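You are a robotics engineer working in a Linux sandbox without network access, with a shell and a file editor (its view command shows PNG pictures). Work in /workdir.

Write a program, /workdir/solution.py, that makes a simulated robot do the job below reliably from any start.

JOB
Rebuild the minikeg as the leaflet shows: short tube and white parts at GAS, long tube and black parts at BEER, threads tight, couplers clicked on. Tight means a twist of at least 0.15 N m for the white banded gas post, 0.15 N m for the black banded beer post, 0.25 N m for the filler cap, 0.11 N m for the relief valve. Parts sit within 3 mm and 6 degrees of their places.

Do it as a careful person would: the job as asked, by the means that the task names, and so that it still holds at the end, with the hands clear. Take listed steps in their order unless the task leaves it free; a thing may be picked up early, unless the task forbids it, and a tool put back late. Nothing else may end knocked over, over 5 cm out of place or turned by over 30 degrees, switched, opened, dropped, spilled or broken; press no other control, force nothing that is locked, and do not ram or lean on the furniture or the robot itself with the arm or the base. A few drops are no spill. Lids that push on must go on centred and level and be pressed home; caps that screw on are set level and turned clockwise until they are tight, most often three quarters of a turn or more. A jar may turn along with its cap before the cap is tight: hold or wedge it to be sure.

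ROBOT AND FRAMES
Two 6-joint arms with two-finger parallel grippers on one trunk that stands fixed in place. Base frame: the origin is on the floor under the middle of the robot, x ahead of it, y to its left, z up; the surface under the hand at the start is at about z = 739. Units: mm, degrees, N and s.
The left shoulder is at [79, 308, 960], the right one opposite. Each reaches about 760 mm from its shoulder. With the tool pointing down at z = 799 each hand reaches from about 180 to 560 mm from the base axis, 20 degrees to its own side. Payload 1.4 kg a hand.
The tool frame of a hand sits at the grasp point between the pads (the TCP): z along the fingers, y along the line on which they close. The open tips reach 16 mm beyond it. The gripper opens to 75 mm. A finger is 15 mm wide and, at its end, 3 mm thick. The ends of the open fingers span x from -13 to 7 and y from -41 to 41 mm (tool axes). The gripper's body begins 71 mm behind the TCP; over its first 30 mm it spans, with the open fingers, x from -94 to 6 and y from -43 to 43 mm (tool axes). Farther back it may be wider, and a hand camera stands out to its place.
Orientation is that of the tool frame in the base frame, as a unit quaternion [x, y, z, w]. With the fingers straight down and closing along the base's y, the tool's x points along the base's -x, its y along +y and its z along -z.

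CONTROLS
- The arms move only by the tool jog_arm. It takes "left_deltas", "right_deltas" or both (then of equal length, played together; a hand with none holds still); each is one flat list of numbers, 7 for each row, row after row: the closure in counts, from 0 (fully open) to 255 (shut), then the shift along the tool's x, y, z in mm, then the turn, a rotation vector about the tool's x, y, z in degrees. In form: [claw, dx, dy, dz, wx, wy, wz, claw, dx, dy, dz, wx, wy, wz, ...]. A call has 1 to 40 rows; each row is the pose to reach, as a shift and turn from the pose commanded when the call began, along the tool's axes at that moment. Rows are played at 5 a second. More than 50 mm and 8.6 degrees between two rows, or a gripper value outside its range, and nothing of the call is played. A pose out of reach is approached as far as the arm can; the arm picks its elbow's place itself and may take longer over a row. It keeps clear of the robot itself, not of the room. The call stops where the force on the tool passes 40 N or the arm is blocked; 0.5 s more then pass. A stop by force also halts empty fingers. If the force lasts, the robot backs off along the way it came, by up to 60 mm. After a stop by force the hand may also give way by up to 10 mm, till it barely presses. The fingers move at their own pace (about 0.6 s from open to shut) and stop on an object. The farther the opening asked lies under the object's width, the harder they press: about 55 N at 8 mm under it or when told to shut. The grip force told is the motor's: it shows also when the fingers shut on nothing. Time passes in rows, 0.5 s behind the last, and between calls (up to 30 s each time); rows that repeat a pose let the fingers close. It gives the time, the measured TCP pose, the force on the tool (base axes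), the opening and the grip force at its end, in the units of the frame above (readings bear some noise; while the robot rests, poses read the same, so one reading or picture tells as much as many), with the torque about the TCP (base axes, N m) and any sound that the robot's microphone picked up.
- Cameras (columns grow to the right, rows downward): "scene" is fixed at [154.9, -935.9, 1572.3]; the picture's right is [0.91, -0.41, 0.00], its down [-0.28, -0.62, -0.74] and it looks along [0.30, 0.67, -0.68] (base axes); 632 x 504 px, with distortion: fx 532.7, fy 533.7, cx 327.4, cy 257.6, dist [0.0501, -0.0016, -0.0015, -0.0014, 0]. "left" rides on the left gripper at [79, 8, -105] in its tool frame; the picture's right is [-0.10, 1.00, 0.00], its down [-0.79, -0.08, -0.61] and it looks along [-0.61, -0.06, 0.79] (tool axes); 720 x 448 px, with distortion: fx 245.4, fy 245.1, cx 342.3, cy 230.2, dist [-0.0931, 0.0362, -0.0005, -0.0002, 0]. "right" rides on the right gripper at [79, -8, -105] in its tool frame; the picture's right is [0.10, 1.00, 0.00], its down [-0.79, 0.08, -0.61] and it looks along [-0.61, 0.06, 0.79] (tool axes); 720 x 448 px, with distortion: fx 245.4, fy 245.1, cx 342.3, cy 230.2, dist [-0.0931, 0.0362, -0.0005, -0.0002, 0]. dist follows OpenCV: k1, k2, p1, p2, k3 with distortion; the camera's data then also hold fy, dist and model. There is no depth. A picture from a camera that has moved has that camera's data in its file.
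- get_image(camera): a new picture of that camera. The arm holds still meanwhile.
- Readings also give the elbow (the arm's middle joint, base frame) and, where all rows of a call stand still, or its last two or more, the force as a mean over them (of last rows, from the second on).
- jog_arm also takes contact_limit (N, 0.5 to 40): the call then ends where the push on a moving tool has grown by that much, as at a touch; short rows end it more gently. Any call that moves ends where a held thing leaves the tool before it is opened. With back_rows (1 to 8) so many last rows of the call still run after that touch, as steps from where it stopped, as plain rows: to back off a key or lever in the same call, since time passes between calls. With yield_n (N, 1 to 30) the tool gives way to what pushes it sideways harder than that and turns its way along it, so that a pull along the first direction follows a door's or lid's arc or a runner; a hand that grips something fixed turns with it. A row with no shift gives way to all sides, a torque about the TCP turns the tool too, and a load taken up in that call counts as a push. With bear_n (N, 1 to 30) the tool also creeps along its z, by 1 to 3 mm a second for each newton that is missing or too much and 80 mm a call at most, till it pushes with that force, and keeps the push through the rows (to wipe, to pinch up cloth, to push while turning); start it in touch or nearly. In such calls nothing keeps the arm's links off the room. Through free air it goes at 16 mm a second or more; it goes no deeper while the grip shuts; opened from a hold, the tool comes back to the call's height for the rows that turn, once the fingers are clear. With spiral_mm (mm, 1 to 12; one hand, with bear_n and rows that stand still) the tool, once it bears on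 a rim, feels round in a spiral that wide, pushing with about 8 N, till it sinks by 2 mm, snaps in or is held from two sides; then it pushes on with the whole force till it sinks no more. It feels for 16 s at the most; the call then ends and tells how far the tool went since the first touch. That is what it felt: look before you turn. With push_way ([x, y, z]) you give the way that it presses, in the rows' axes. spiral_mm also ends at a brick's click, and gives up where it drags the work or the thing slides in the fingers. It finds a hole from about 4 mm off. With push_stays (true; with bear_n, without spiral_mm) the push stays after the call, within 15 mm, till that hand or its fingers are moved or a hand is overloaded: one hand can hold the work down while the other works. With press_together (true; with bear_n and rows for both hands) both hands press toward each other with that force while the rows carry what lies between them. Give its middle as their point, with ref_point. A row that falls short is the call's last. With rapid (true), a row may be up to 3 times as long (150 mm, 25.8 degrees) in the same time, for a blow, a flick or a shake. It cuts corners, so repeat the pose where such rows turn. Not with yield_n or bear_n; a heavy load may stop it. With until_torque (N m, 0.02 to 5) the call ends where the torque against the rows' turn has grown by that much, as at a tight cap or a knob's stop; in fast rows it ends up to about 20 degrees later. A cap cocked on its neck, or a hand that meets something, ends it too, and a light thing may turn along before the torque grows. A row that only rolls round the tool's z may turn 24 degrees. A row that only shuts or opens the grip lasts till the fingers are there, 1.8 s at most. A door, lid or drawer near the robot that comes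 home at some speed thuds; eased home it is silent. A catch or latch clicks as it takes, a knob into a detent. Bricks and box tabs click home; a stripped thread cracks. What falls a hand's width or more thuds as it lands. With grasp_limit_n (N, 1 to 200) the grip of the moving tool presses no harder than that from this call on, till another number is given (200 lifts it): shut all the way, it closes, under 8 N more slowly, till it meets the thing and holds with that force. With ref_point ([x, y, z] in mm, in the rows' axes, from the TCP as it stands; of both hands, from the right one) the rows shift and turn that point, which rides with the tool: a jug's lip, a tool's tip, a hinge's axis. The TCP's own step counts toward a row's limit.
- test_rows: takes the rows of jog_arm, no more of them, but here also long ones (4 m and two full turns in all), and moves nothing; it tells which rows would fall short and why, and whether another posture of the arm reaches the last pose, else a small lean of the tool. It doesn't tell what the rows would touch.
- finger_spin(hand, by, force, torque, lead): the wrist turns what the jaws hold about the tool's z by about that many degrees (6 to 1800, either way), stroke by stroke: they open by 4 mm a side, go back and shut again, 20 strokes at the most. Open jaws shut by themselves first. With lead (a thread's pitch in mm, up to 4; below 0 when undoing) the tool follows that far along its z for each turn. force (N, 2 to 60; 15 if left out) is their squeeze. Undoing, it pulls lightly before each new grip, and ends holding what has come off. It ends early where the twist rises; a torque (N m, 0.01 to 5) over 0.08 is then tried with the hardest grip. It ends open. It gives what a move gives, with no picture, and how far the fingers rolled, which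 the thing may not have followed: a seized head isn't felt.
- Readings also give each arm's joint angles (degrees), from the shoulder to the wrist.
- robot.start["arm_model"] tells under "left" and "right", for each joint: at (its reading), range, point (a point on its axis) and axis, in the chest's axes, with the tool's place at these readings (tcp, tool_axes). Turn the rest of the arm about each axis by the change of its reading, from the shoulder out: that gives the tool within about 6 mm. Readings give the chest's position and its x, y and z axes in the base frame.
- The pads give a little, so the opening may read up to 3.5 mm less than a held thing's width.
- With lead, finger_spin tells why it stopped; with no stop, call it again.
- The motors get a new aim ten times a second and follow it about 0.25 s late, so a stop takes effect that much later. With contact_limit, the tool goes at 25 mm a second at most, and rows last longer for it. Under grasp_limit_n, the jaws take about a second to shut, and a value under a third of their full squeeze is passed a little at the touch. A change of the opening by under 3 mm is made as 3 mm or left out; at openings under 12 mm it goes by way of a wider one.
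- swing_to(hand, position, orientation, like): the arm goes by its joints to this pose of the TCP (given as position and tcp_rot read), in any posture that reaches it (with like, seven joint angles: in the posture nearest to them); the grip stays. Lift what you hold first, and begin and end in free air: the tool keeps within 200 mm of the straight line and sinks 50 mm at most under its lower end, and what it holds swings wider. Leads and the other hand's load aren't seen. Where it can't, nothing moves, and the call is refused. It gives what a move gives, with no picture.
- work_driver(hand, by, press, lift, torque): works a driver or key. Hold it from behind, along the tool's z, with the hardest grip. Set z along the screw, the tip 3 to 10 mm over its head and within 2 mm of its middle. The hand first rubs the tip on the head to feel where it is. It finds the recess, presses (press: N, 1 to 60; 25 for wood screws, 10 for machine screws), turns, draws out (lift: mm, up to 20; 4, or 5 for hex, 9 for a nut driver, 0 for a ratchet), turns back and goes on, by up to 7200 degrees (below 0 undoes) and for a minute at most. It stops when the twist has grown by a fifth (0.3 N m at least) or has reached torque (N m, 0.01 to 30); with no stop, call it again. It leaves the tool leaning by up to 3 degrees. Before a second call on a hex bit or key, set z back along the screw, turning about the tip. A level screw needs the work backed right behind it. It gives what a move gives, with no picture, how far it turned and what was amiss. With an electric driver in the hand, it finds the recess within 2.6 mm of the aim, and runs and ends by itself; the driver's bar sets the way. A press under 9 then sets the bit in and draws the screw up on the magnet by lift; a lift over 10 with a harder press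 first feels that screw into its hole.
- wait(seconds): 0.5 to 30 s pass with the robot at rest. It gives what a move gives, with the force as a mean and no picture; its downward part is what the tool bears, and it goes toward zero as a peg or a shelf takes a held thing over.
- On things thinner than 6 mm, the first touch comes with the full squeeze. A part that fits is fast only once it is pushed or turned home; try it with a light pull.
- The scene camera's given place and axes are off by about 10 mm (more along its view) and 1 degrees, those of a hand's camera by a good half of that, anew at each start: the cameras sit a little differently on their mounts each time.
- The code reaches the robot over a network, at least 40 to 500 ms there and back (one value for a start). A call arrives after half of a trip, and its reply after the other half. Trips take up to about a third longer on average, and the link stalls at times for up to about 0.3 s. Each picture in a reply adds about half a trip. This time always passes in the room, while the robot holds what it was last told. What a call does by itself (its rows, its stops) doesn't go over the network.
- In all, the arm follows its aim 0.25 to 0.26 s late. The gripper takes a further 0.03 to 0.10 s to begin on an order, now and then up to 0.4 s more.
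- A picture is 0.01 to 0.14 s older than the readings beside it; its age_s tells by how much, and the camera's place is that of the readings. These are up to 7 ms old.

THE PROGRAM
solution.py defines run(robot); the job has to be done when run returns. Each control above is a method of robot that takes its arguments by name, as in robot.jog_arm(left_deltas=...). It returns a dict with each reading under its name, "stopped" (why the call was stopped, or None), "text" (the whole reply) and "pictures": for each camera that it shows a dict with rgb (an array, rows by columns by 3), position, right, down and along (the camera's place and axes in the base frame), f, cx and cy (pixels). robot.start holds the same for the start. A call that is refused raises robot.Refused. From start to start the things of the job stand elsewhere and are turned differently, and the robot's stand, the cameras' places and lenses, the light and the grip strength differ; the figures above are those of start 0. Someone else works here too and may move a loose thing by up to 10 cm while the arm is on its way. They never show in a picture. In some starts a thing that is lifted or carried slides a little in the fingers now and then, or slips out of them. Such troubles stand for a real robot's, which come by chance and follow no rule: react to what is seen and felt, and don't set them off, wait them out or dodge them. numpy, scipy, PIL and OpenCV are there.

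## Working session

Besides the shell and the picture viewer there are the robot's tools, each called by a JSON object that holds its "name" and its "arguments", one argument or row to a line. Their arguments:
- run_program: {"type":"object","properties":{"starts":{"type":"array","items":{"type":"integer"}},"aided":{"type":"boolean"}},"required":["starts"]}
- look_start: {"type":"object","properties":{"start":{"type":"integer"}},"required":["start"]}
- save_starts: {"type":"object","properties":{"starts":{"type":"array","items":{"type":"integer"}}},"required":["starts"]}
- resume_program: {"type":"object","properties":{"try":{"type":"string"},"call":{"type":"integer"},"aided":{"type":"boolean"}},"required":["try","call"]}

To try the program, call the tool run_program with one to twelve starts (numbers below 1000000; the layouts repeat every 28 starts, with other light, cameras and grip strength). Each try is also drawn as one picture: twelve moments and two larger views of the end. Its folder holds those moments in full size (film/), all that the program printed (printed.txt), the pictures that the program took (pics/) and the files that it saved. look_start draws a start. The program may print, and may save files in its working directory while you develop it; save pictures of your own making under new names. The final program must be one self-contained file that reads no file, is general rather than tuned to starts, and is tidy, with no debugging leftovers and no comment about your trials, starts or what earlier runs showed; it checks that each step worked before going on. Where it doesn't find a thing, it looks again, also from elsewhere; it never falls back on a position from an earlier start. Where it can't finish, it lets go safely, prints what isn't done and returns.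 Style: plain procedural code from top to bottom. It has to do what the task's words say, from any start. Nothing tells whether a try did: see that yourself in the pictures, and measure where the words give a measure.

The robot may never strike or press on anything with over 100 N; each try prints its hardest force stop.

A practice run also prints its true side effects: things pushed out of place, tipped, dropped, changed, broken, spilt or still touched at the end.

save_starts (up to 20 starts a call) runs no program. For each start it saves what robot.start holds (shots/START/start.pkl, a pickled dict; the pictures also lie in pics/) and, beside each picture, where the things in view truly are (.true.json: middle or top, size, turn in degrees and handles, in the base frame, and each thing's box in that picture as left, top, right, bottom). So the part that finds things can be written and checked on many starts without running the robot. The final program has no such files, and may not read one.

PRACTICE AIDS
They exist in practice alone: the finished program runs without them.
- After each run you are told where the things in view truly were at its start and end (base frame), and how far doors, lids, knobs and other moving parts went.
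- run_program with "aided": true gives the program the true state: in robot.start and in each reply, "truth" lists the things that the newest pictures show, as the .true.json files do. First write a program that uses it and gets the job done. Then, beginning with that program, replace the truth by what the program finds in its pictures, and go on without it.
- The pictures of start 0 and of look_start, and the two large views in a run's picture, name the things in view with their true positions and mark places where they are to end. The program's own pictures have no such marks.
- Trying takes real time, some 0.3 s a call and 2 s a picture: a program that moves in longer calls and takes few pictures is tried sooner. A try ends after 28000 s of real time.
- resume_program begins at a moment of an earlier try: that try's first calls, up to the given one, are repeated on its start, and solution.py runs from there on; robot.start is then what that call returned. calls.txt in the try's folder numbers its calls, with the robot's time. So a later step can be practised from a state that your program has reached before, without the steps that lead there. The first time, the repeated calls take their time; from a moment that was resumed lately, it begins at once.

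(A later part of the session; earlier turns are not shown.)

```bash
cd /workdir && cat src/30_edges.py src/35_parts.py
```

```text
# ---------------------------------------------------------------- fitting outlines to pictures

def project(lens, camera, points):
    """Pixels of points; those behind the camera land far outside the picture."""
    local = (points - camera[:3, 3]) @ camera[:3, :3]
    depth = np.maximum(local[..., 2], 0.01)
    x, y = local[..., 0] / depth, local[..., 1] / depth
    k1, k2, p1, p2 = lens["dist"][:4]
    r = np.minimum(x * x + y * y, 6)
    scale = 1 + k1 * r + k2 * r * r + 2 * p1 * np.clip(y, -3, 3) + 2 * p2 * np.clip(x, -3, 3)
    return np.stack([lens["cx"] + lens["f"] * (x * scale + p2 * r), lens["cy"] + lens["fy"] * (y * scale + p1 * r)], -1)


def pixels(view, points):
    return project(view["lens"], view["camera"], np.asarray(points, float))


def rays(view, uv):
    lens = view["lens"]
    K = np.array([[lens["f"], 0, lens["cx"]], [0, lens["fy"], lens["cy"]], [0, 0, 1]])
    flat = cv2.undistortPointsIter(np.asarray(uv, float).reshape(-1, 1, 2), K, lens["dist"], None, None, (3, 20, 1e-4))
    return unit(np.c_[flat[:, 0], np.ones(len(flat))] @ view["camera"][:3, :3].T)


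def in_frame(view, uv, border=4):
    height, width = view["rgb"].shape[:2]
    return (uv.min(-1) > border) & (uv[..., 0] < width - 1 - border) & (uv[..., 1] < height - 1 - border)


def sample(image, uv, how=cv2.INTER_LINEAR):
    return cv2.remap(image, np.clip(uv, -9, 3000).astype(np.float32), None, how, borderMode=cv2.BORDER_REPLICATE)


def behind_cylinder(points, eye, radius, low, high):
    """Which points an upright cylinder round the origin hides from the eye."""
    way = eye - points
    rise = np.where(np.abs(way[:, 2]) < 1e-6, 1e-6, way[:, 2])
    a, b = (low - points[:, 2]) / rise, (high - points[:, 2]) / rise
    first, last = np.maximum(np.minimum(a, b), 0), np.minimum(np.maximum(a, b), 1)
    nearest = -(points[:, :2] * way[:, :2]).sum(1) / ((way[:, :2] ** 2).sum(1) + 1e-9)
    nearest = np.clip(nearest, first, last)
    return (last > first) & (norm(points[:, :2] + nearest[:, None] * way[:, :2]) < radius)


def behind_hull(points, eye, planes, margin):
    """Which points a convex body, grown by the margin, hides from the eye."""
    outside = points @ planes[:, :3].T + planes[:, 3] - margin
    rate = (eye - points) @ planes[:, :3].T + 1e-9
    crossing = -outside / rate
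    return np.where(rate < 0, crossing, 0).max(1, initial=0) < np.where(rate > 0, crossing, 1).min(1, initial=1)


def visible(view, points):
    """Which points the view shows, given the hands and the round bodies that stand in the way."""
    eye = view["camera"][:3, 3]
    seen = in_frame(view, pixels(view, points))
    for T, planes, margin in view["hulls"]:
        back = inverse(T)
        seen &= ~behind_hull(apply(back, points), apply(back, eye), planes, margin)
    for T, radius, low, high in view["cylinders"]:
        back = inverse(T)
        seen &= ~behind_cylinder(apply(back, points), apply(back, eye), radius, low, high)
    return seen


def circle(radius, centre=(0, 0, 0), contrast=0, spacing=2.5):
    """Outline rows: point, tangent, contrast (1: darker inside, -1: lighter inside, 0: either)."""
    c, s = cos_sin(np.linspace(0, 360, max(8, int(2 * np.pi * radius / spacing)), endpoint=False))
    return np.c_[np.c_[c, s, 0 * c] * radius + centre, -s, c, 0 * c, np.full(len(c), contrast)]


def line(a, b, contrast=0, spacing=2.5):
    a, b = np.asarray(a, float), np.asarray(b, float)
    n = max(1, int(round(norm(b - a) / spacing)))
    return np.c_[a + np.outer((np.arange(n) + 0.5) / n, b - a), np.tile(np.r_[unit(b - a), contrast], (n, 1))]


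def moved_rows(T, rows):
    return np.c_[apply(T, rows[:, :3]), rows[:, 3:6] @ T[:3, :3].T, rows[:, 6]]


def find_edges(view, outline, T, moves, offsets):
    """For each visible outline point: how the moves shift it across the outline, and the edges met on that line."""
    rows = outline(apply(inverse(T), view["camera"][:3, 3]))
    rows = rows[visible(view, apply(T, rows[:, :3]))]
    if not len(rows):
        return np.zeros((0, len(moves))), np.zeros((0, len(offsets)))
    uv = pixels(view, apply(T, rows[:, :3]))
    along = pixels(view, apply(T, rows[:, :3] + 0.05 * rows[:, 3:6])) - uv
    across = unit(np.c_[-along[:, 1], along[:, 0]])
    shifts = [((pixels(view, apply(T @ from_step(move * 0.01), rows[:, :3])) - uv) * across).sum(1) * 100 for move in moves]
    stride = int(round(1 / (offsets[1] - offsets[0])))
    span = np.linspace(offsets[0] - 0.5, offsets[-1] + 0.5, len(offsets) + stride)
    strip = sample(view["rgb"], uv[:, None] + across[:, None] * span[None, :, None], cv2.INTER_CUBIC)
    change = strip[:, stride:] - strip[:, :-stride]
    grey = change.mean(2)
    either = np.hypot(grey, 1.3 * norm(change - grey[..., None]))
    strength = np.where(rows[:, 6:] == 0, either, np.maximum(grey * rows[:, 6:], 0))
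    peaks = np.zeros_like(strength)
    middle = strength[:, 1:-1]
    peaks[:, 1:-1] = middle * ((middle > strength[:, :-2]) & (middle >= strength[:, 2:]))
    return np.array(shifts).T, peaks ** 2 / (peaks ** 2 + (2 + 0.04 * min(view["brightness"], np.median(strip))) ** 2)


def fit_outline(views, outline, T, moves, reaches, tries=1500):
    """Moves the pose T till its outline lies on edges in the views.

    Each row of moves is one standard deviation of a freedom, in the axes of T; reaches are search widths in pixels.
    Gives the pose, the share of the outline that found an edge, the number of points seen, and the information matrix.
    """
    moves = np.asarray(moves, float)
    x = np.zeros(len(moves))
    for reach in reaches:
        offsets = np.arange(-reach, reach + 0.01, 0.25 if reach <= 4 else 0.5)
        found = [find_edges(view, outline, T @ from_step(x @ moves), moves, offsets) for view in views]
        J, edges = np.vstack([f[0] for f in found]), np.vstack([f[1] for f in found])
        if len(J) < 8:
            return dict(pose=T, match=0.0, points=len(J), information=np.zeros((len(x), len(x))), moved=x)
        index = np.arange(len(J))
        pairs = (J[:, :, None] * J[:, None, :]).reshape(len(J), -1)

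        def columns(steps):
            return np.clip(np.rint((steps @ J.T + reach) / (offsets[1] - offsets[0])), 0, len(offsets) - 1).astype(int)

        def merit(steps):
            return np.log(density + 0.25)[index, columns(steps)].sum(1) - ((steps + x) ** 2).sum(1)

        spread = np.linalg.inv(np.eye(len(x)) + J.T @ J / len(J) * len(x) * 4 / reach ** 2)
        steps = RANDOM.normal(size=(tries if reach > 2 else 1, len(x))) @ np.linalg.cholesky(spread).T
        steps[0] = 0
        for width in (max(reach / 6, 0.8), max(reach / 12, 0.55)):
            kernel = np.exp(-0.5 * ((offsets[:, None] - offsets) / width) ** 2)
            density = edges @ kernel
            target = (edges * offsets) @ kernel / (density + 1e-9)
            steps = steps[np.argsort(-merit(steps))[:24]]
            for _ in range(6):
                at = columns(steps)
                weight = (density / (density + 0.25))[index, at] / (2 * width ** 2)
                H = (weight @ pairs).reshape(-1, len(x), len(x))
                steps = np.linalg.solve(H + np.eye(len(x)), ((weight * target[index, at]) @ J - x)[..., None])[..., 0]
        best = np.argmax(merit(steps))
        x = x + steps[best]
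    match = np.minimum(density[index, columns(steps[best])], 1).mean()
    return dict(pose=T @ from_step(x @ moves), match=match, points=len(J), information=H[best], moved=x)


# ---------------------------------------------------------------- the parts' shapes

BENCH, STEEL, WHITE, BLACK, RED, BLUE, BRASS = range(7)


def tube_profile(length):
    return [(0, 3, STEEL), (0, 3.8, STEEL), (length - 2, 3.8, STEEL), (length - 2, 7, STEEL), (length, 7, STEEL), (length, 3.2, BLACK)]


def post_profile(colour):
    return [(0, 10, STEEL), (0, 12.9, STEEL), (19, 12.9, STEEL), (19, 11, colour), (25, 11, STEEL), (25, 9, STEEL),
            (39.5, 9, STEEL), (41, 7.5, STEEL), (41, 3.5, BLACK)]


def coupler_profile(colour):
    return [(0, 10, colour), (0, 14.7, colour), (12, 14.7, colour), (12, 13, colour), (32, 13, colour), (39, 8.5, colour),
            (39, 5, STEEL), (43.5, 5, STEEL), (43.5, 3.7, STEEL), (59, 3.7, STEEL), (59, 0, STEEL)]


# Each part is turned round its z axis and mounted with z up. Rows: z, radius, and the material from there to the next row.
PROFILES = {kind: np.array(rows, float) for kind, rows in {
    "short tube": tube_profile(52), "long tube": tube_profile(130),
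    "poppet": [(0, 0, STEEL), (0.4, 2, STEEL), (6, 2, STEEL), (6, 5.5, STEEL), (8.2, 5.5, STEEL), (8.2, 4.8, STEEL), (20, 4.8, RED),
               (20.5, 5.5, RED), (22.3, 5.5, RED), (22.8, 3, STEEL), (25.5, 3, STEEL), (27, 2, STEEL)],
    "gas post": post_profile(WHITE), "beer post": post_profile(BLACK),
    "ring": [(0, 22, RED), (0, 27.1, RED), (8, 27.1, RED), (8, 22, RED), (0, 22, BENCH)],
    "cap": [(0, 22, STEEL), (0, 26.8, STEEL), (22, 26.8, STEEL), (26, 26, STEEL), (28, 24, STEEL), (28, 5, BLACK)],
    "valve": [(0, 0, BRASS), (0.5, 3.9, BRASS), (8, 3.9, BRASS), (8, 10.4, BRASS), (23, 10.4, BRASS), (23, 8.1, BLUE), (29.5, 8.1, BLUE), (32, 5.5, BLUE)],
    "gas coupler": coupler_profile(WHITE), "beer coupler": coupler_profile(BLACK)}.items()}
# The tilt at which each part lies on its side.
LYING_TILT = {"short tube": 86.5, "long tube": 88.5, "poppet": 90, "gas post": 90, "beer post": 90, "valve": 90, "gas coupler": 94, "beer coupler": 94}
# Heights of a part's lower end over the lid: where it meets the top of what is fitted, where it meets the mouth that it enters,
# where it is safe to let go, how far it is led down, where it comes to rest, and where it sits when it is fast.
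HEIGHTS = {kind: dict(zip(("top", "mouth", "safe", "led", "rest", "seat"), row)) for kind, row in {
    "short tube": (15, 15, 11, -24, -35, -35), "long tube": (15, 15, 11, -101, -113, -113), "poppet": (17, 17, 14, 9.5, 10.5, 10.5),
    "gas post": (38, 15, 17, 8, 4.5, 0), "beer post": (38, 15, 17, 8, 4.5, 0), "ring": (23, 23, 22, 18, 0, 0), "cap": (23, 23, 20, 12, 14, 8.5),
    "valve": (36.5, 36.5, 34, 29.5, 31, 28), "gas coupler": (41, 41, 38, 25, 27, 26), "beer coupler": (41, 41, 38, 25, 27, 26)}.items()}


def kind_of(name):
    return "poppet" if "poppet" in name else name


def length_of(kind):
    return PROFILES[kind][:, 0].max()


def radius_of(kind):
    return PROFILES[kind][:, 1].max()


def middle_of(kind, T):
    return apply(T, Z * length_of(kind) / 2)


def bounds(kind, T):
    return T @ shift(Z * length_of(kind) / 2), (radius_of(kind), length_of(kind) / 2)


def skin(kind, spacing):
    """Rows of point, outward normal, area and material all over the part's surface."""
    rows, profile = [], PROFILES[kind]
    if kind != "ring":
        profile = np.vstack([(0, 0, BLACK), profile, profile[-1] * [1, 0, 1]])
    for (z0, r0, material), (z1, r1, _) in zip(profile, profile[1:]):
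        length = np.hypot(z1 - z0, r1 - r0)
        count = int(np.ceil(length / spacing))
        for share in (np.arange(count) + 0.5) / max(count, 1):
            r, out = r0 + share * (r1 - r0), circle(1, spacing=spacing / max(r0, r1))[:, :3]
            area = np.full(len(out), length / count * 2 * np.pi * r / len(out))
            rows.append(np.c_[out * r + Z * (z0 + share * (z1 - z0)), unit(out * (z1 - z0) + Z * (r0 - r1)), area, 0 * area + material])
    return np.vstack(rows)


SKINS = {kind: skin(kind, 1.5 + radius_of(kind) / 6) for kind in PROFILES}


def balls_of(kind, T):
    points = apply(T, skin(kind, 7)[:, :3])
    return np.c_[points, np.ones(len(points))]


def self_hidden(kind, points, eye):
    """Which of these points on the part its own body hides from the eye."""
    z, r, _ = PROFILES[kind].T
    way = eye - points + 1e-9
    share = np.c_[(z - points[:, 2:]) / way[:, 2:], -(points[:, :2] * way[:, :2]).sum(1) / (way[:, :2] ** 2).sum(1)]
    passing = norm(points[:, None, :2] + share[..., None] * way[:, None, :2])
    solid = np.c_[np.tile(r, (len(points), 1)), np.interp(points[:, 2] + share[:, -1] * way[:, 2], z[:z.argmax() + 1], r[:z.argmax() + 1], 0, 0)]
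    return ((share > 1e-6) & (passing < solid - 0.3) & (passing > (r[0] + 0.3 if kind == "ring" else -1))).any(1)


def part_outline(kind):
    """Gives the function that tells the part's outline as seen from an eye in its own frame."""
    z, r, _ = PROFILES[kind].T
    normals = unit(np.c_[np.diff(z), -np.diff(r)])
    spacing = 1.0 + radius_of(kind) / 20
    rims = [circle(radius, Z * height, 0, spacing) for height, radius in zip(z, r)]

    def outline(eye):
        def facing(points, k):
            way = eye - points
            return normals[k, 0] * (unit(points[:, :2]) * way[:, :2]).sum(1) + normals[k, 1] * way[:, 2] > 0

        rows = []
        for k, rim in enumerate(rims):
            sides = [facing(rim[:, :3], j) for j in (k - 1, k) if 0 <= j < len(normals)]
            if r[k] > 0:
                rows.append(rim[np.any(sides, axis=0)])
        for k, (out, up) in enumerate(normals):
            cosine = (r[k] - up * (eye[2] - z[k]) / max(out, 1e-6)) / (norm(eye[:2]) + 1e-6)
            for side in (-1, 1) if out > 0.1 and abs(cosine) < 1 else ():
                way = rz(heading(eye) + side * np.degrees(np.arccos(cosine)))[:, 0]
                rows.append(line(way * r[k] + Z * z[k], way * r[k + 1] + Z * z[k + 1], 0, spacing))
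        rows = np.vstack(rows)
        return rows[~self_hidden(kind, rows[:, :3], eye)]
    return outline
```

```bash
cd /workdir && cat src/40_keg.py src/50_motion.py
```

```text
# ---------------------------------------------------------------- the keg, and calibration against it

# The keg's frame lies in the middle of its lid.
GAS, BEER, NECK = np.array([-48.0, -28, 0]), np.array([48.0, -28, 0]), np.array([0, 36.0, 0])
KEG_RADIUS, LID_HEIGHT, STUB_HEIGHT, NECK_HEIGHT = 85.0, 129.0, 15.0, 23.0
# Each fitted part is listed with its kind, its place and the height of its lower end.
keg = dict(pose=None, fitted=[], doubted=False)
sightings = []


def fitted_at(place):
    return [(kind, height) for kind, spot, height in keg["fitted"] if np.array_equal(spot, place)]


def keg_cylinders(T):
    """Upright cylinders that fill the keg and what is fitted to it: pose, radius, lower and upper end."""
    cylinders = []
    for place, radius, top in ((GAS, 8.6, STUB_HEIGHT), (BEER, 8.6, STUB_HEIGHT), (NECK, 22.0, NECK_HEIGHT)):
        steps = [(r, height + z) for kind, height in fitted_at(place) for z, r, _ in PROFILES[kind]]
        reached = 0
        for radius, top in sorted(steps + [(radius, top - 2.5)], reverse=True):
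            if top > reached + 3:
                cylinders.append((T @ shift(place), radius, 0, top))
                reached = top
    return cylinders + [(T, KEG_RADIUS, -LID_HEIGHT, -1)]


def keg_outline(eye):
    rows = [circle(KEG_RADIUS, Z * 1.6, 0, 4)]
    for port, contrast in ((GAS, -1), (BEER, 1)):
        rows += [circle(19, port, contrast), circle(13.5, port, -contrast)]
        if not fitted_at(port):
            rows.append(circle(4.1, port + Z * 12.8, 1))
    rows.append(circle(17.7, NECK + Z * 22, 1))
    for kind, place, height in keg["fitted"]:
        if kind == "cap" or "post" in kind:
            rows.append(moved_rows(shift(place + Z * height), part_outline(kind)(eye - place - Z * height)[::2]))
    rows = np.vstack(rows)
    for T, radius, low, high in keg_cylinders(np.eye(4)):
        rows = rows[~behind_cylinder(rows[:, :3] - T[:3, 3], eye - T[:3, 3], radius - 0.4, low, high - 0.2)]
    return rows


def fit_keg(view, T, spread, reaches, screens=()):
    """The keg's pose as this view alone shows it."""
    fit = fit_outline([dict(view, cylinders=screens)], keg_outline, T, np.diag(spread), reaches)
    fit["information"] = fit["information"] / np.outer(spread, spread)
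    return fit


def top_view(view, image, xs, ys, z):
    """The image laid onto a level plane, and where the view shows that plane."""
    grid = np.stack(np.broadcast_arrays(xs[:, None], ys[None], z), -1)
    uv = pixels(view, grid)
    return sample(image, uv), in_frame(view, uv)


def ring_mean(image, inner, outer):
    r = np.hypot(*np.mgrid[-int(outer):int(outer) + 1, -int(outer):int(outer) + 1])
    kernel = ((r >= inner) & (r <= outer)).astype(np.float32)
    return cv2.filter2D(image, -1, kernel / kernel.sum())


def search_keg(view, lid):
    """Looks for the lid's black ring, white ring and dark neck anywhere on the bench."""
    cell = 2.0
    xs, ys = np.arange(100, 720, cell), np.arange(-450, 400, cell)
    grey = np.log(view["rgb"].mean(2) + 15)
    flat, shown = top_view(view, grey, xs, ys, lid)
    high, _ = top_view(view, grey, xs, ys, lid + 22)
    ring, around = ring_mean(flat, 7, 9.2), ring_mean(flat, 10.5, 13)
    rough = np.sqrt(np.maximum(ring_mean(flat ** 2, 10.5, 13) - around ** 2 + ring_mean(flat ** 2, 7, 9.2) - ring ** 2, 0))
    contrast = (ring - around) / (rough + 0.05)
    hole = ring_mean(high, 11, 16) - ring_mean(high, 0, 7)
    maps = [cv2.dilate(np.clip(m, 0, 1.5) * shown, np.ones((7, 7))) for m in (contrast, -contrast, hole)]
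    guesses = []
    for yaw in range(0, 360, 6):
        total = sum(np.roll(m, -np.rint(rz(yaw) @ port / cell)[:2].astype(int), (0, 1)) for m, port in zip(maps, (GAS, BEER, NECK)))
        total = cv2.blur(total, (5, 5))
        i, j = np.unravel_index(total.argmax(), total.shape)
        guesses.append((total[i, j], yaw, xs[i], ys[j]))
    fits = [fit_keg(view, pose(rz(yaw), (x, y, lid)), [20, 20, 20, 5, 5, 5], (14, 7, 3)) for _, yaw, x, y in sorted(guesses)[-3:]]
    return max(fits, key=lambda fit: fit["match"] * min(fit["points"], 200))


def keg_seen(fit):
    return fit["match"] > 0.55 and fit["points"] > 110


def note_keg(view, fit):
    """Keeps the keg's pose in the camera as a measurement, loosened by the play in the joints."""
    spread = np.linalg.inv(fit["information"] + 1e-4 * np.eye(6)) + np.diag(np.array([0.5, 0.5, 0.5, 0.12, 0.12, 0.12]) ** 2)
    sightings.append(dict(hand=view["name"], q=view["q"][view["name"]], seen=inverse(view["camera"]) @ fit["pose"],
                          weight=np.linalg.cholesky(np.linalg.inv(spread)).T))


def note_fingers(view):
    """Measures the camera's place on its mount by the fingers' outline."""
    hand = view["name"]
    nominal, spread = CAMERA_MOUNT[hand], ERROR_SPREAD[3]
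    rows = finger_outline(hand, view["gap"][hand])
    rows = np.c_[apply(inverse(nominal), rows[:, :3]), rows[:, 3:6] @ nominal[:3, :3], rows[:, 6]]
    alone = dict(view, camera=np.eye(4), hulls=[], cylinders=[])
    fits = [fit_outline([alone], lambda eye: rows, np.eye(4), np.diag(spread), (30, 10, 4, 2)) for _ in range(3)]
    fit = max(fits, key=lambda fit: fit["match"])
    if fit["match"] > 0.5:
        information = fit["information"] / np.outer(spread, spread) / 4
        sightings.append(dict(hand=hand, q=None, seen=fit["pose"], weight=np.linalg.cholesky(information + 1e-6 * np.eye(6)).T))


def calibrate():
    """Finds both arms' errors and the keg's place from all sightings so far."""
    def miss(sighting, values):
        hand, error, place = sighting["hand"], values[:24].reshape(4, 6), values[24:]
        if sighting["q"] is None:
            expected = inverse(from_step(error[3]))
        else:
            expected = inverse(tool_at(hand, sighting["q"], error) @ mount(hand, error)) @ pose(rz(place[3]), place[:3])
        return sighting["weight"] @ to_step(inverse(sighting["seen"]) @ expected)

    x = np.r_[errors["left"].ravel(), errors["right"].ravel(), keg["pose"][:3, 3], heading(keg["pose"][:3, 0])]
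    prior = np.r_[np.tile(ERROR_SPREAD.ravel(), 2), np.full(4, 1e3)] ** -2.0
    for turn in range(5):
        H, slope = np.diag(prior), prior * (x - np.r_[np.tile(ERROR_MEAN.ravel(), 2), x[48:]])
        for sighting in sightings:
            used = np.r_[24 * HANDS.index(sighting["hand"]) + np.arange(24), 48:52]
            r = miss(sighting, x[used])
            if "J" not in sighting or norm(x[used] - sighting["at"]) > 3:
                sighting["at"] = x[used]
                sighting["J"] = np.array([miss(sighting, x[used] + d) - r for d in 1e-3 * np.eye(28)]).T * 1e3
            trust = 1 / (1 + r @ r / 20) if turn else 1.0
            H[np.ix_(used, used)] += trust * sighting["J"].T @ sighting["J"]
            slope[used] += trust * sighting["J"].T @ r
        x = x - np.linalg.solve(H, slope)
    errors["left"], errors["right"] = x[:48].reshape(2, 4, 6)
    keg["pose"] = pose(rz(x[51]), x[48:51])


# ---------------------------------------------------------------- keeping clear of things

class Trouble(Exception):
    """A step didn't go as planned."""


robot_link = dict(robot=None, readings=None)
arms = {hand: dict(q=None, play=np.zeros(6), aim=None, sure=True, claw=0, held=None, way=[]) for hand in HANDS}
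# Things to keep clear of, by name: a pose and half sizes, (radius, height) of a cylinder or (x, y, z) of a box.
PLATFORM = (shift((30, 0, 830)), (130, 480, 30))
ARM_MARGIN = 12.0
obstacles = {"platform": PLATFORM, "trunk": (shift((-60, 0, 1200)), (110, 400)),
             "bench": (shift((500, 0, 650)), (900, 1500, 100)),
             "unseen": (shift((500, 0, 790)), (900, 1500, 100)), "beyond": (shift((900, 0, 900)), (300, 1500, 600))}


def surface_points(piece, spacing):
    hull = ConvexHull(piece)
    weights = np.array([(a, b, 24 - a - b) for a in range(25) for b in range(25 - a)]) / 24
    points = np.vstack([piece[hull.vertices]] + [weights @ piece[face] for face in hull.simplices])
    first = np.unique(np.floor(points / spacing), axis=0, return_index=True)[1]
    return np.vstack([piece[hull.vertices], points[first]])


HAND_POINTS = np.vstack([np.c_[points, np.full(len(points), side)] for side, piece in HAND_PIECES
                         for points in [surface_points(piece, 6 if piece[:, 2].max() > 0 else 16)]])


def tool(hand):
    return tool_at(hand, arms[hand]["q"] + arms[hand]["play"])


def gap(hand):
    return robot_link["readings"][hand + "_gripper_width"]


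def bench_z():
    return keg["pose"][2, 3] - LID_HEIGHT


def arm_balls(hand, q):
    """Rows of middle and radius that cover an arm as far as its wrist."""
    _, points, axes = chain(hand, q)
    middles = np.vstack([np.linspace(points[1], points[2], 7)[1:], np.linspace(points[2], points[3], 7), points[4], points[4] - 55 * axes[4]])
    return np.c_[middles, np.r_[np.full(6, 45), np.full(7, 58), 42, 42]]


def hand_points(T, opening):
    return apply(T, HAND_POINTS[:, :3] + np.outer(HAND_POINTS[:, 3], Y * opening / 2))


def distance_to(obstacle, points):
    T, half = obstacle
    local = np.abs((points - T[:3, 3]) @ T[:3, :3])
    excess = (local if len(half) == 3 else np.c_[np.hypot(local[:, 0], local[:, 1]), local[:, 2]]) - half
    return norm(np.maximum(excess, 0)) + np.minimum(excess.max(1), 0)


def surroundings(hand, ignore=(), other_arm=True):
    """All that the hand has to keep clear of."""
    things = [obstacle for name, obstacle in obstacles.items() if name not in ignore]
    things += [(shift(ARM_BASE[side] - 20 * Z), (55, 55)) for side in HANDS if side != hand]
    if keg["pose"] is not None:
        things += [(T @ shift(Z * (low + high + 3) / 2), (radius, (high + 3 - low) / 2)) for T, radius, low, high in keg_cylinders(keg["pose"])]
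    return things + arm_shapes(OTHER[hand], arms[OTHER[hand]]["q"]) if other_arm else things


def arm_shapes(hand, q):
    T, held = tool_at(hand, q), arms[hand]["held"]
    shapes = [(shift(ball[:3]), (ball[3] + ARM_MARGIN, ball[3] + ARM_MARGIN)) for ball in arm_balls(hand, q)]
    for side, piece in HAND_PIECES:
        shapes.append((T @ shift((piece.max(0) + piece.min(0) + Y * side * gap(hand)) / 2), np.ptp(piece, axis=0) / 2 + ARM_MARGIN))
    return shapes + ([bounds(held["kind"], T @ held["grip"])] if held else [])


def clearance(hand, q, things, opening, load=None):
    """The least distance of the arm, the hand and a load's balls from the things."""
    T, arm = tool_at(hand, q), arm_balls(hand, q)
    groups = [np.c_[hand_points(T, opening), np.zeros(len(HAND_POINTS))], arm[3:]]
    if load is not None:
        groups.append(np.c_[apply(T, load[:, :3]), load[:, 3]])
    own = np.vstack([arm[:5], np.r_[ARM_BASE[hand] - 20 * Z, 65]])
    least = min(60.0, (norm(groups[0][::4, None, :3] - own[:, :3]) - own[:, 3]).min())
    if groups[0][:, 0].min() < 240:
        least = min(least, distance_to(PLATFORM, hand_points(forward(hand, q), opening)).min() - 5)
    middles, sizes = np.array([T[:3, 3] for T, _ in things]), np.array([sum(h * h for h in half) ** 0.5 for _, half in things])
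    for balls in groups:
        middle = balls[:, :3].mean(0)
        far = norm(middles - middle) - sizes - (norm(balls[:, :3] - middle) + balls[:, 3]).max()
        for k in np.argsort(far):
            if far[k] < least:
                least = min(least, (distance_to(things[k], balls[:, :3]) - balls[:, 3]).min())
    return least


def plan_way(hand, goal):
    """Corner points in joint space of a free way to the goal."""
    start, held = arms[hand]["q"], arms[hand]["held"]
    things, load = surroundings(hand), balls_of(held["kind"], held["grip"]) if held else None
    ends = [(forward(hand, q)[:3, 3], clearance(hand, q, things, gap(hand), load) - 2) for q in (start, goal)]

    def room(q):
        place, least = forward(hand, q)[:3, 3], clearance(hand, q, things, gap(hand), load)
        return max(least, 4) if least > min([25.0] + [first + 0.15 * max(norm(place - end) - 15, 0) for end, first in ends]) else 0

    def free(a, b):
        length, share = np.abs(b - a) @ [9, 9, 7, 4, 3, 2] + 1, 0.0
        while share < 1:
            step = room(a + share * (b - a))
            if not step:
                return False
            share += step / length
        return True

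    def lifted(q):
        T = shift(Z * RANDOM.uniform(0, 90)) @ tool_at(hand, q) @ shift(-Z * max(0, RANDOM.uniform(-60, 60)))
        return [via for via in [joints_for(hand, T, 3)] if via is not None and RANDOM.random() < 0.7]

    for boldness in np.r_[0, np.linspace(0.01, 1.5, 500)]:
        way = [start, goal]
        if boldness:
            way_back = arms[hand]["way"][-2::-1][:RANDOM.integers(1, 6)] if RANDOM.random() < 0.3 * boldness else []
            first, last = [start] + (way_back or lifted(start)), lifted(goal) + [goal]
            shares = np.sort(RANDOM.beta(0.7, 0.7, RANDOM.integers(3)))[:, None]
            lifts = RANDOM.uniform(0, 30, (len(shares), 2)) @ [[0, -1, 0, 0.7, 0, 0], [0, 0, -1, 0.7, 0, 0]]
            vias = first[-1] + shares * (last[0] - first[-1]) + boldness ** 0.5 * lifts + boldness ** 2 * RANDOM.normal(0, [8, 6, 12, 15, 15, 15], lifts.shape)
            way = first + list(np.clip(vias, JOINT_MIN + 5, JOINT_MAX - 5)) + last
        legs = list(zip(way, way[1:]))
        if all(room(a + share * (b - a)) for share in (0.5, 1, 0.2, 0.8) for a, b in legs) and all(free(a, b) for a, b in legs):
            return way
    raise Trouble("no free way for the %s arm" % hand)


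# ---------------------------------------------------------------- moving

# How far each joint trails its aim through friction, and how far the link trails the motor, in degrees.
FRICTION = np.array([0.22, 0.65, 0.6, 0.48, 0.42, 0.35])
PLAY = np.array([0.14, 0.06, 0.0, 0.0, 0.06, 0.04])


def take_readings(readings):
    robot_link["readings"] = readings
    for hand, arm in arms.items():
        q = read_joints(hand, readings)
        if arm["q"] is None:
            arm["aim"] = q
        else:
            arm["play"] = np.clip(arm["play"] - 0.5 * (q - arm["q"]), -PLAY, PLAY)
        arm["q"] = q
    return readings


def call(control, **arguments):
    robot = robot_link["robot"]
    try:
        return take_readings(getattr(robot, control)(**arguments))
    except robot.Refused as refusal:
        raise Trouble("refused: %s" % refusal)


def look(name):
    picture = robot_link["robot"].get_image(camera=name)["pictures"][name]
    view = make_view(name, picture, {hand: arms[hand]["q"] + arms[hand]["play"] for hand in HANDS}, {hand: gap(hand) for hand in HANDS})
    view["cylinders"] = [] if keg["pose"] is None else keg_cylinders(keg["pose"])
    return view


def lose_aim(hand):
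    """The robot has changed the arm's aim by itself; it lies near where the arm is."""
    arms[hand].update(aim=arms[hand]["q"], sure=False)


def send(hand, aims, **options):
    """Plays joint aims as rows, with more rows put between those that lie too far apart."""
    arm = arms[hand]
    rows, last = [], arm["aim"]
    limits = np.array([48, 8.3]) * (3 if options.get("rapid") else 1)
    for aim in aims:
        step = to_step(inverse(forward(hand, last)) @ forward(hand, aim))
        rows += list(np.linspace(last, aim, int(max(norm(step.reshape(2, 3)) / limits)) + 2)[1:])
        last = aim
    for first in range(0, len(rows), 40):
        back = inverse(forward(hand, arm["aim"]))
        deltas = np.ravel([np.r_[arm["claw"], to_step(back @ forward(hand, q))] for q in rows[first:first + 40]])
        reply = call("jog_arm", **{hand + "_deltas": deltas.tolist()}, **options)
        arm["aim"] = rows[first:first + 40][-1]
        if "out of reach" in reply["text"]:
            reply["stopped"] = "out of reach"
        if reply["stopped"]:
            lose_aim(hand)
            break
    return reply


def follow(hand, path, free=True, **options):
    """Leads the joints along a path, aiming ahead of each by its friction."""
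    arm = arms[hand]
    lead, aims = arm["aim"] - arm["q"], []
    for before, q in zip([arm["q"]] + list(path), path):
        pace = np.tanh(np.abs(q - before) / 0.12)
        lead = (1 - pace) * 0.7 * lead + pace * np.sign(q - before) * FRICTION
        aims.append(q + lead)
    reply = send(hand, aims + aims[-1:], **options)
    if free and not reply["stopped"]:
        surprise = arm["q"] + lead - arm["aim"]
        arm["aim"] = arm["aim"] + surprise - np.clip((0.8 if arm["sure"] else 0.3) * surprise, -1.5 * FRICTION, 1.5 * FRICTION)
        arm["sure"] = True
    return reply


def eased(count):
    """Shares of a way, in steps of at most 1 / count, that begin and end slowly."""
    n = int(np.ceil(count + 1.5))
    steps = np.minimum(1, np.minimum(np.arange(1, n + 1) / 2, np.arange(n, 0, -1) / 3))
    return np.cumsum(steps) / steps.sum()


def travel(hand, goal):
    """Takes the arm through free air to these joint angles."""
    for _ in range(3):
        way = arms[hand]["way"] = plan_way(hand, goal)
        fine = np.vstack([np.linspace(a, b, 12) for a, b in zip(way, way[1:])])
        poses = [forward(hand, q) for q in fine]
        steps = np.array([norm(to_step(inverse(a) @ b).reshape(2, 3)) for a, b in zip(poses, poses[1:])])
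        rows = np.r_[0, np.cumsum((steps / ([40, 12] if arms[hand]["held"] else [55, 18])).max(1))]
        path = np.array([np.interp(eased(rows[-1]) * rows[-1], rows, joint) for joint in fine.T]).T
        reply = follow(hand, path, rapid=True)
        if reply["stopped"]:
            raise Trouble("stopped on the way: %s" % reply["stopped"])
        if np.abs(arms[hand]["q"] - goal).max() < 4:
            return
    raise Trouble("the %s arm doesn't get there" % hand)


def travel_to_any(hand, goals):
    """Takes the arm to one of the first of these postures that it can get to."""
    for index in (0, 1, 2, 4, 7, 11, 17, 25, 40):
        try:
            if index < len(goals):
                return travel(hand, goals[index])
        except Trouble:
            note("  no way to", index)
            continue
    raise Trouble("the %s arm finds no place to look from" % hand)


def straight(hand, A, B, speed=60.0, margin=2.0):
    """Joint angles row by row along the straight way between two tool poses, or None."""
    step = to_step(inverse(A) @ B)
    path = [joints_for(hand, A @ from_step(step * share), margin) for share in eased(max(norm(step[:3]) * 5 / speed, norm(step[3:]) / 7))]
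    return None if any(q is None for q in path) else path


def glide(hand, T, speed=60.0, **options):
    """Moves the tool straight to T."""
    path = straight(hand, tool(hand), T, speed)
    if path is None:
        raise Trouble("out of reach for the %s arm" % hand)
    play = np.clip(arms[hand]["play"] - 0.5 * (path[-1] - arms[hand]["q"]), -PLAY, PLAY)
    return follow(hand, [q - play for q in path], **options)


def settle(hand, point, target, tolerance=0.5, tries=8):
    """Nudges shoulder and wrist till a point that rides with the tool is over the target."""
    arm, used = arms[hand], [1, 3, 4]
    for attempt in range(tries + 1):
        here = apply(tool(hand), point)
        miss = target - here
        if attempt == tries or norm(miss * [1, 1, 0.3]) < tolerance * (1 + 0.1 * attempt):
            return norm(miss[:2])
        _, points, axes = chain(hand, arm["q"])
        J = np.radians(np.cross(axes, here - points)).T[:, used] * [[1], [1], [0.3]]
        change = np.zeros(6)
        change[used] = np.linalg.solve(J.T @ J + np.diag([1.5, 0.2, 0.2]), J.T @ (miss * [1, 1, 0.3]))
        lead = arm["aim"] - arm["q"]
        ahead = np.sign(change) * np.maximum(np.sign(change) * lead, 0.55 * FRICTION)
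        aim = arm["q"] + np.where(np.abs(change) > 0.06, ahead + 0.8 * change, 0.7 * lead)
        send(hand, [aim, aim])


def set_jaws(hand, opening, **options):
    arms[hand]["claw"] = float(np.clip(255 * (1 - opening / 75), 0, 255))
    return send(hand, [arms[hand]["aim"]], **options)


def aimed(yaw, tilt=0.0, lean=0.0):
    """A tool attitude: straight down with the camera looking toward yaw, then fingers swung that way by tilt and aside by lean."""
    return rz(yaw) @ ry(180 - tilt) @ rx(lean)


def park(hand):
    """Takes the arm to its own side; the other arm goes first if it is in the way."""
    goals = {side: solve(side, pose(aimed(-50 * MIRROR[side], 10), (230, -470 * MIRROR[side], 1000))) for side in HANDS}
    if np.abs(arms[hand]["q"] - goals[hand]).max() > 4:
        try:
            travel(hand, goals[hand])
        except Trouble:
            note("  park both")
            for side in (OTHER[hand], hand):
                travel(side, goals[side])
```

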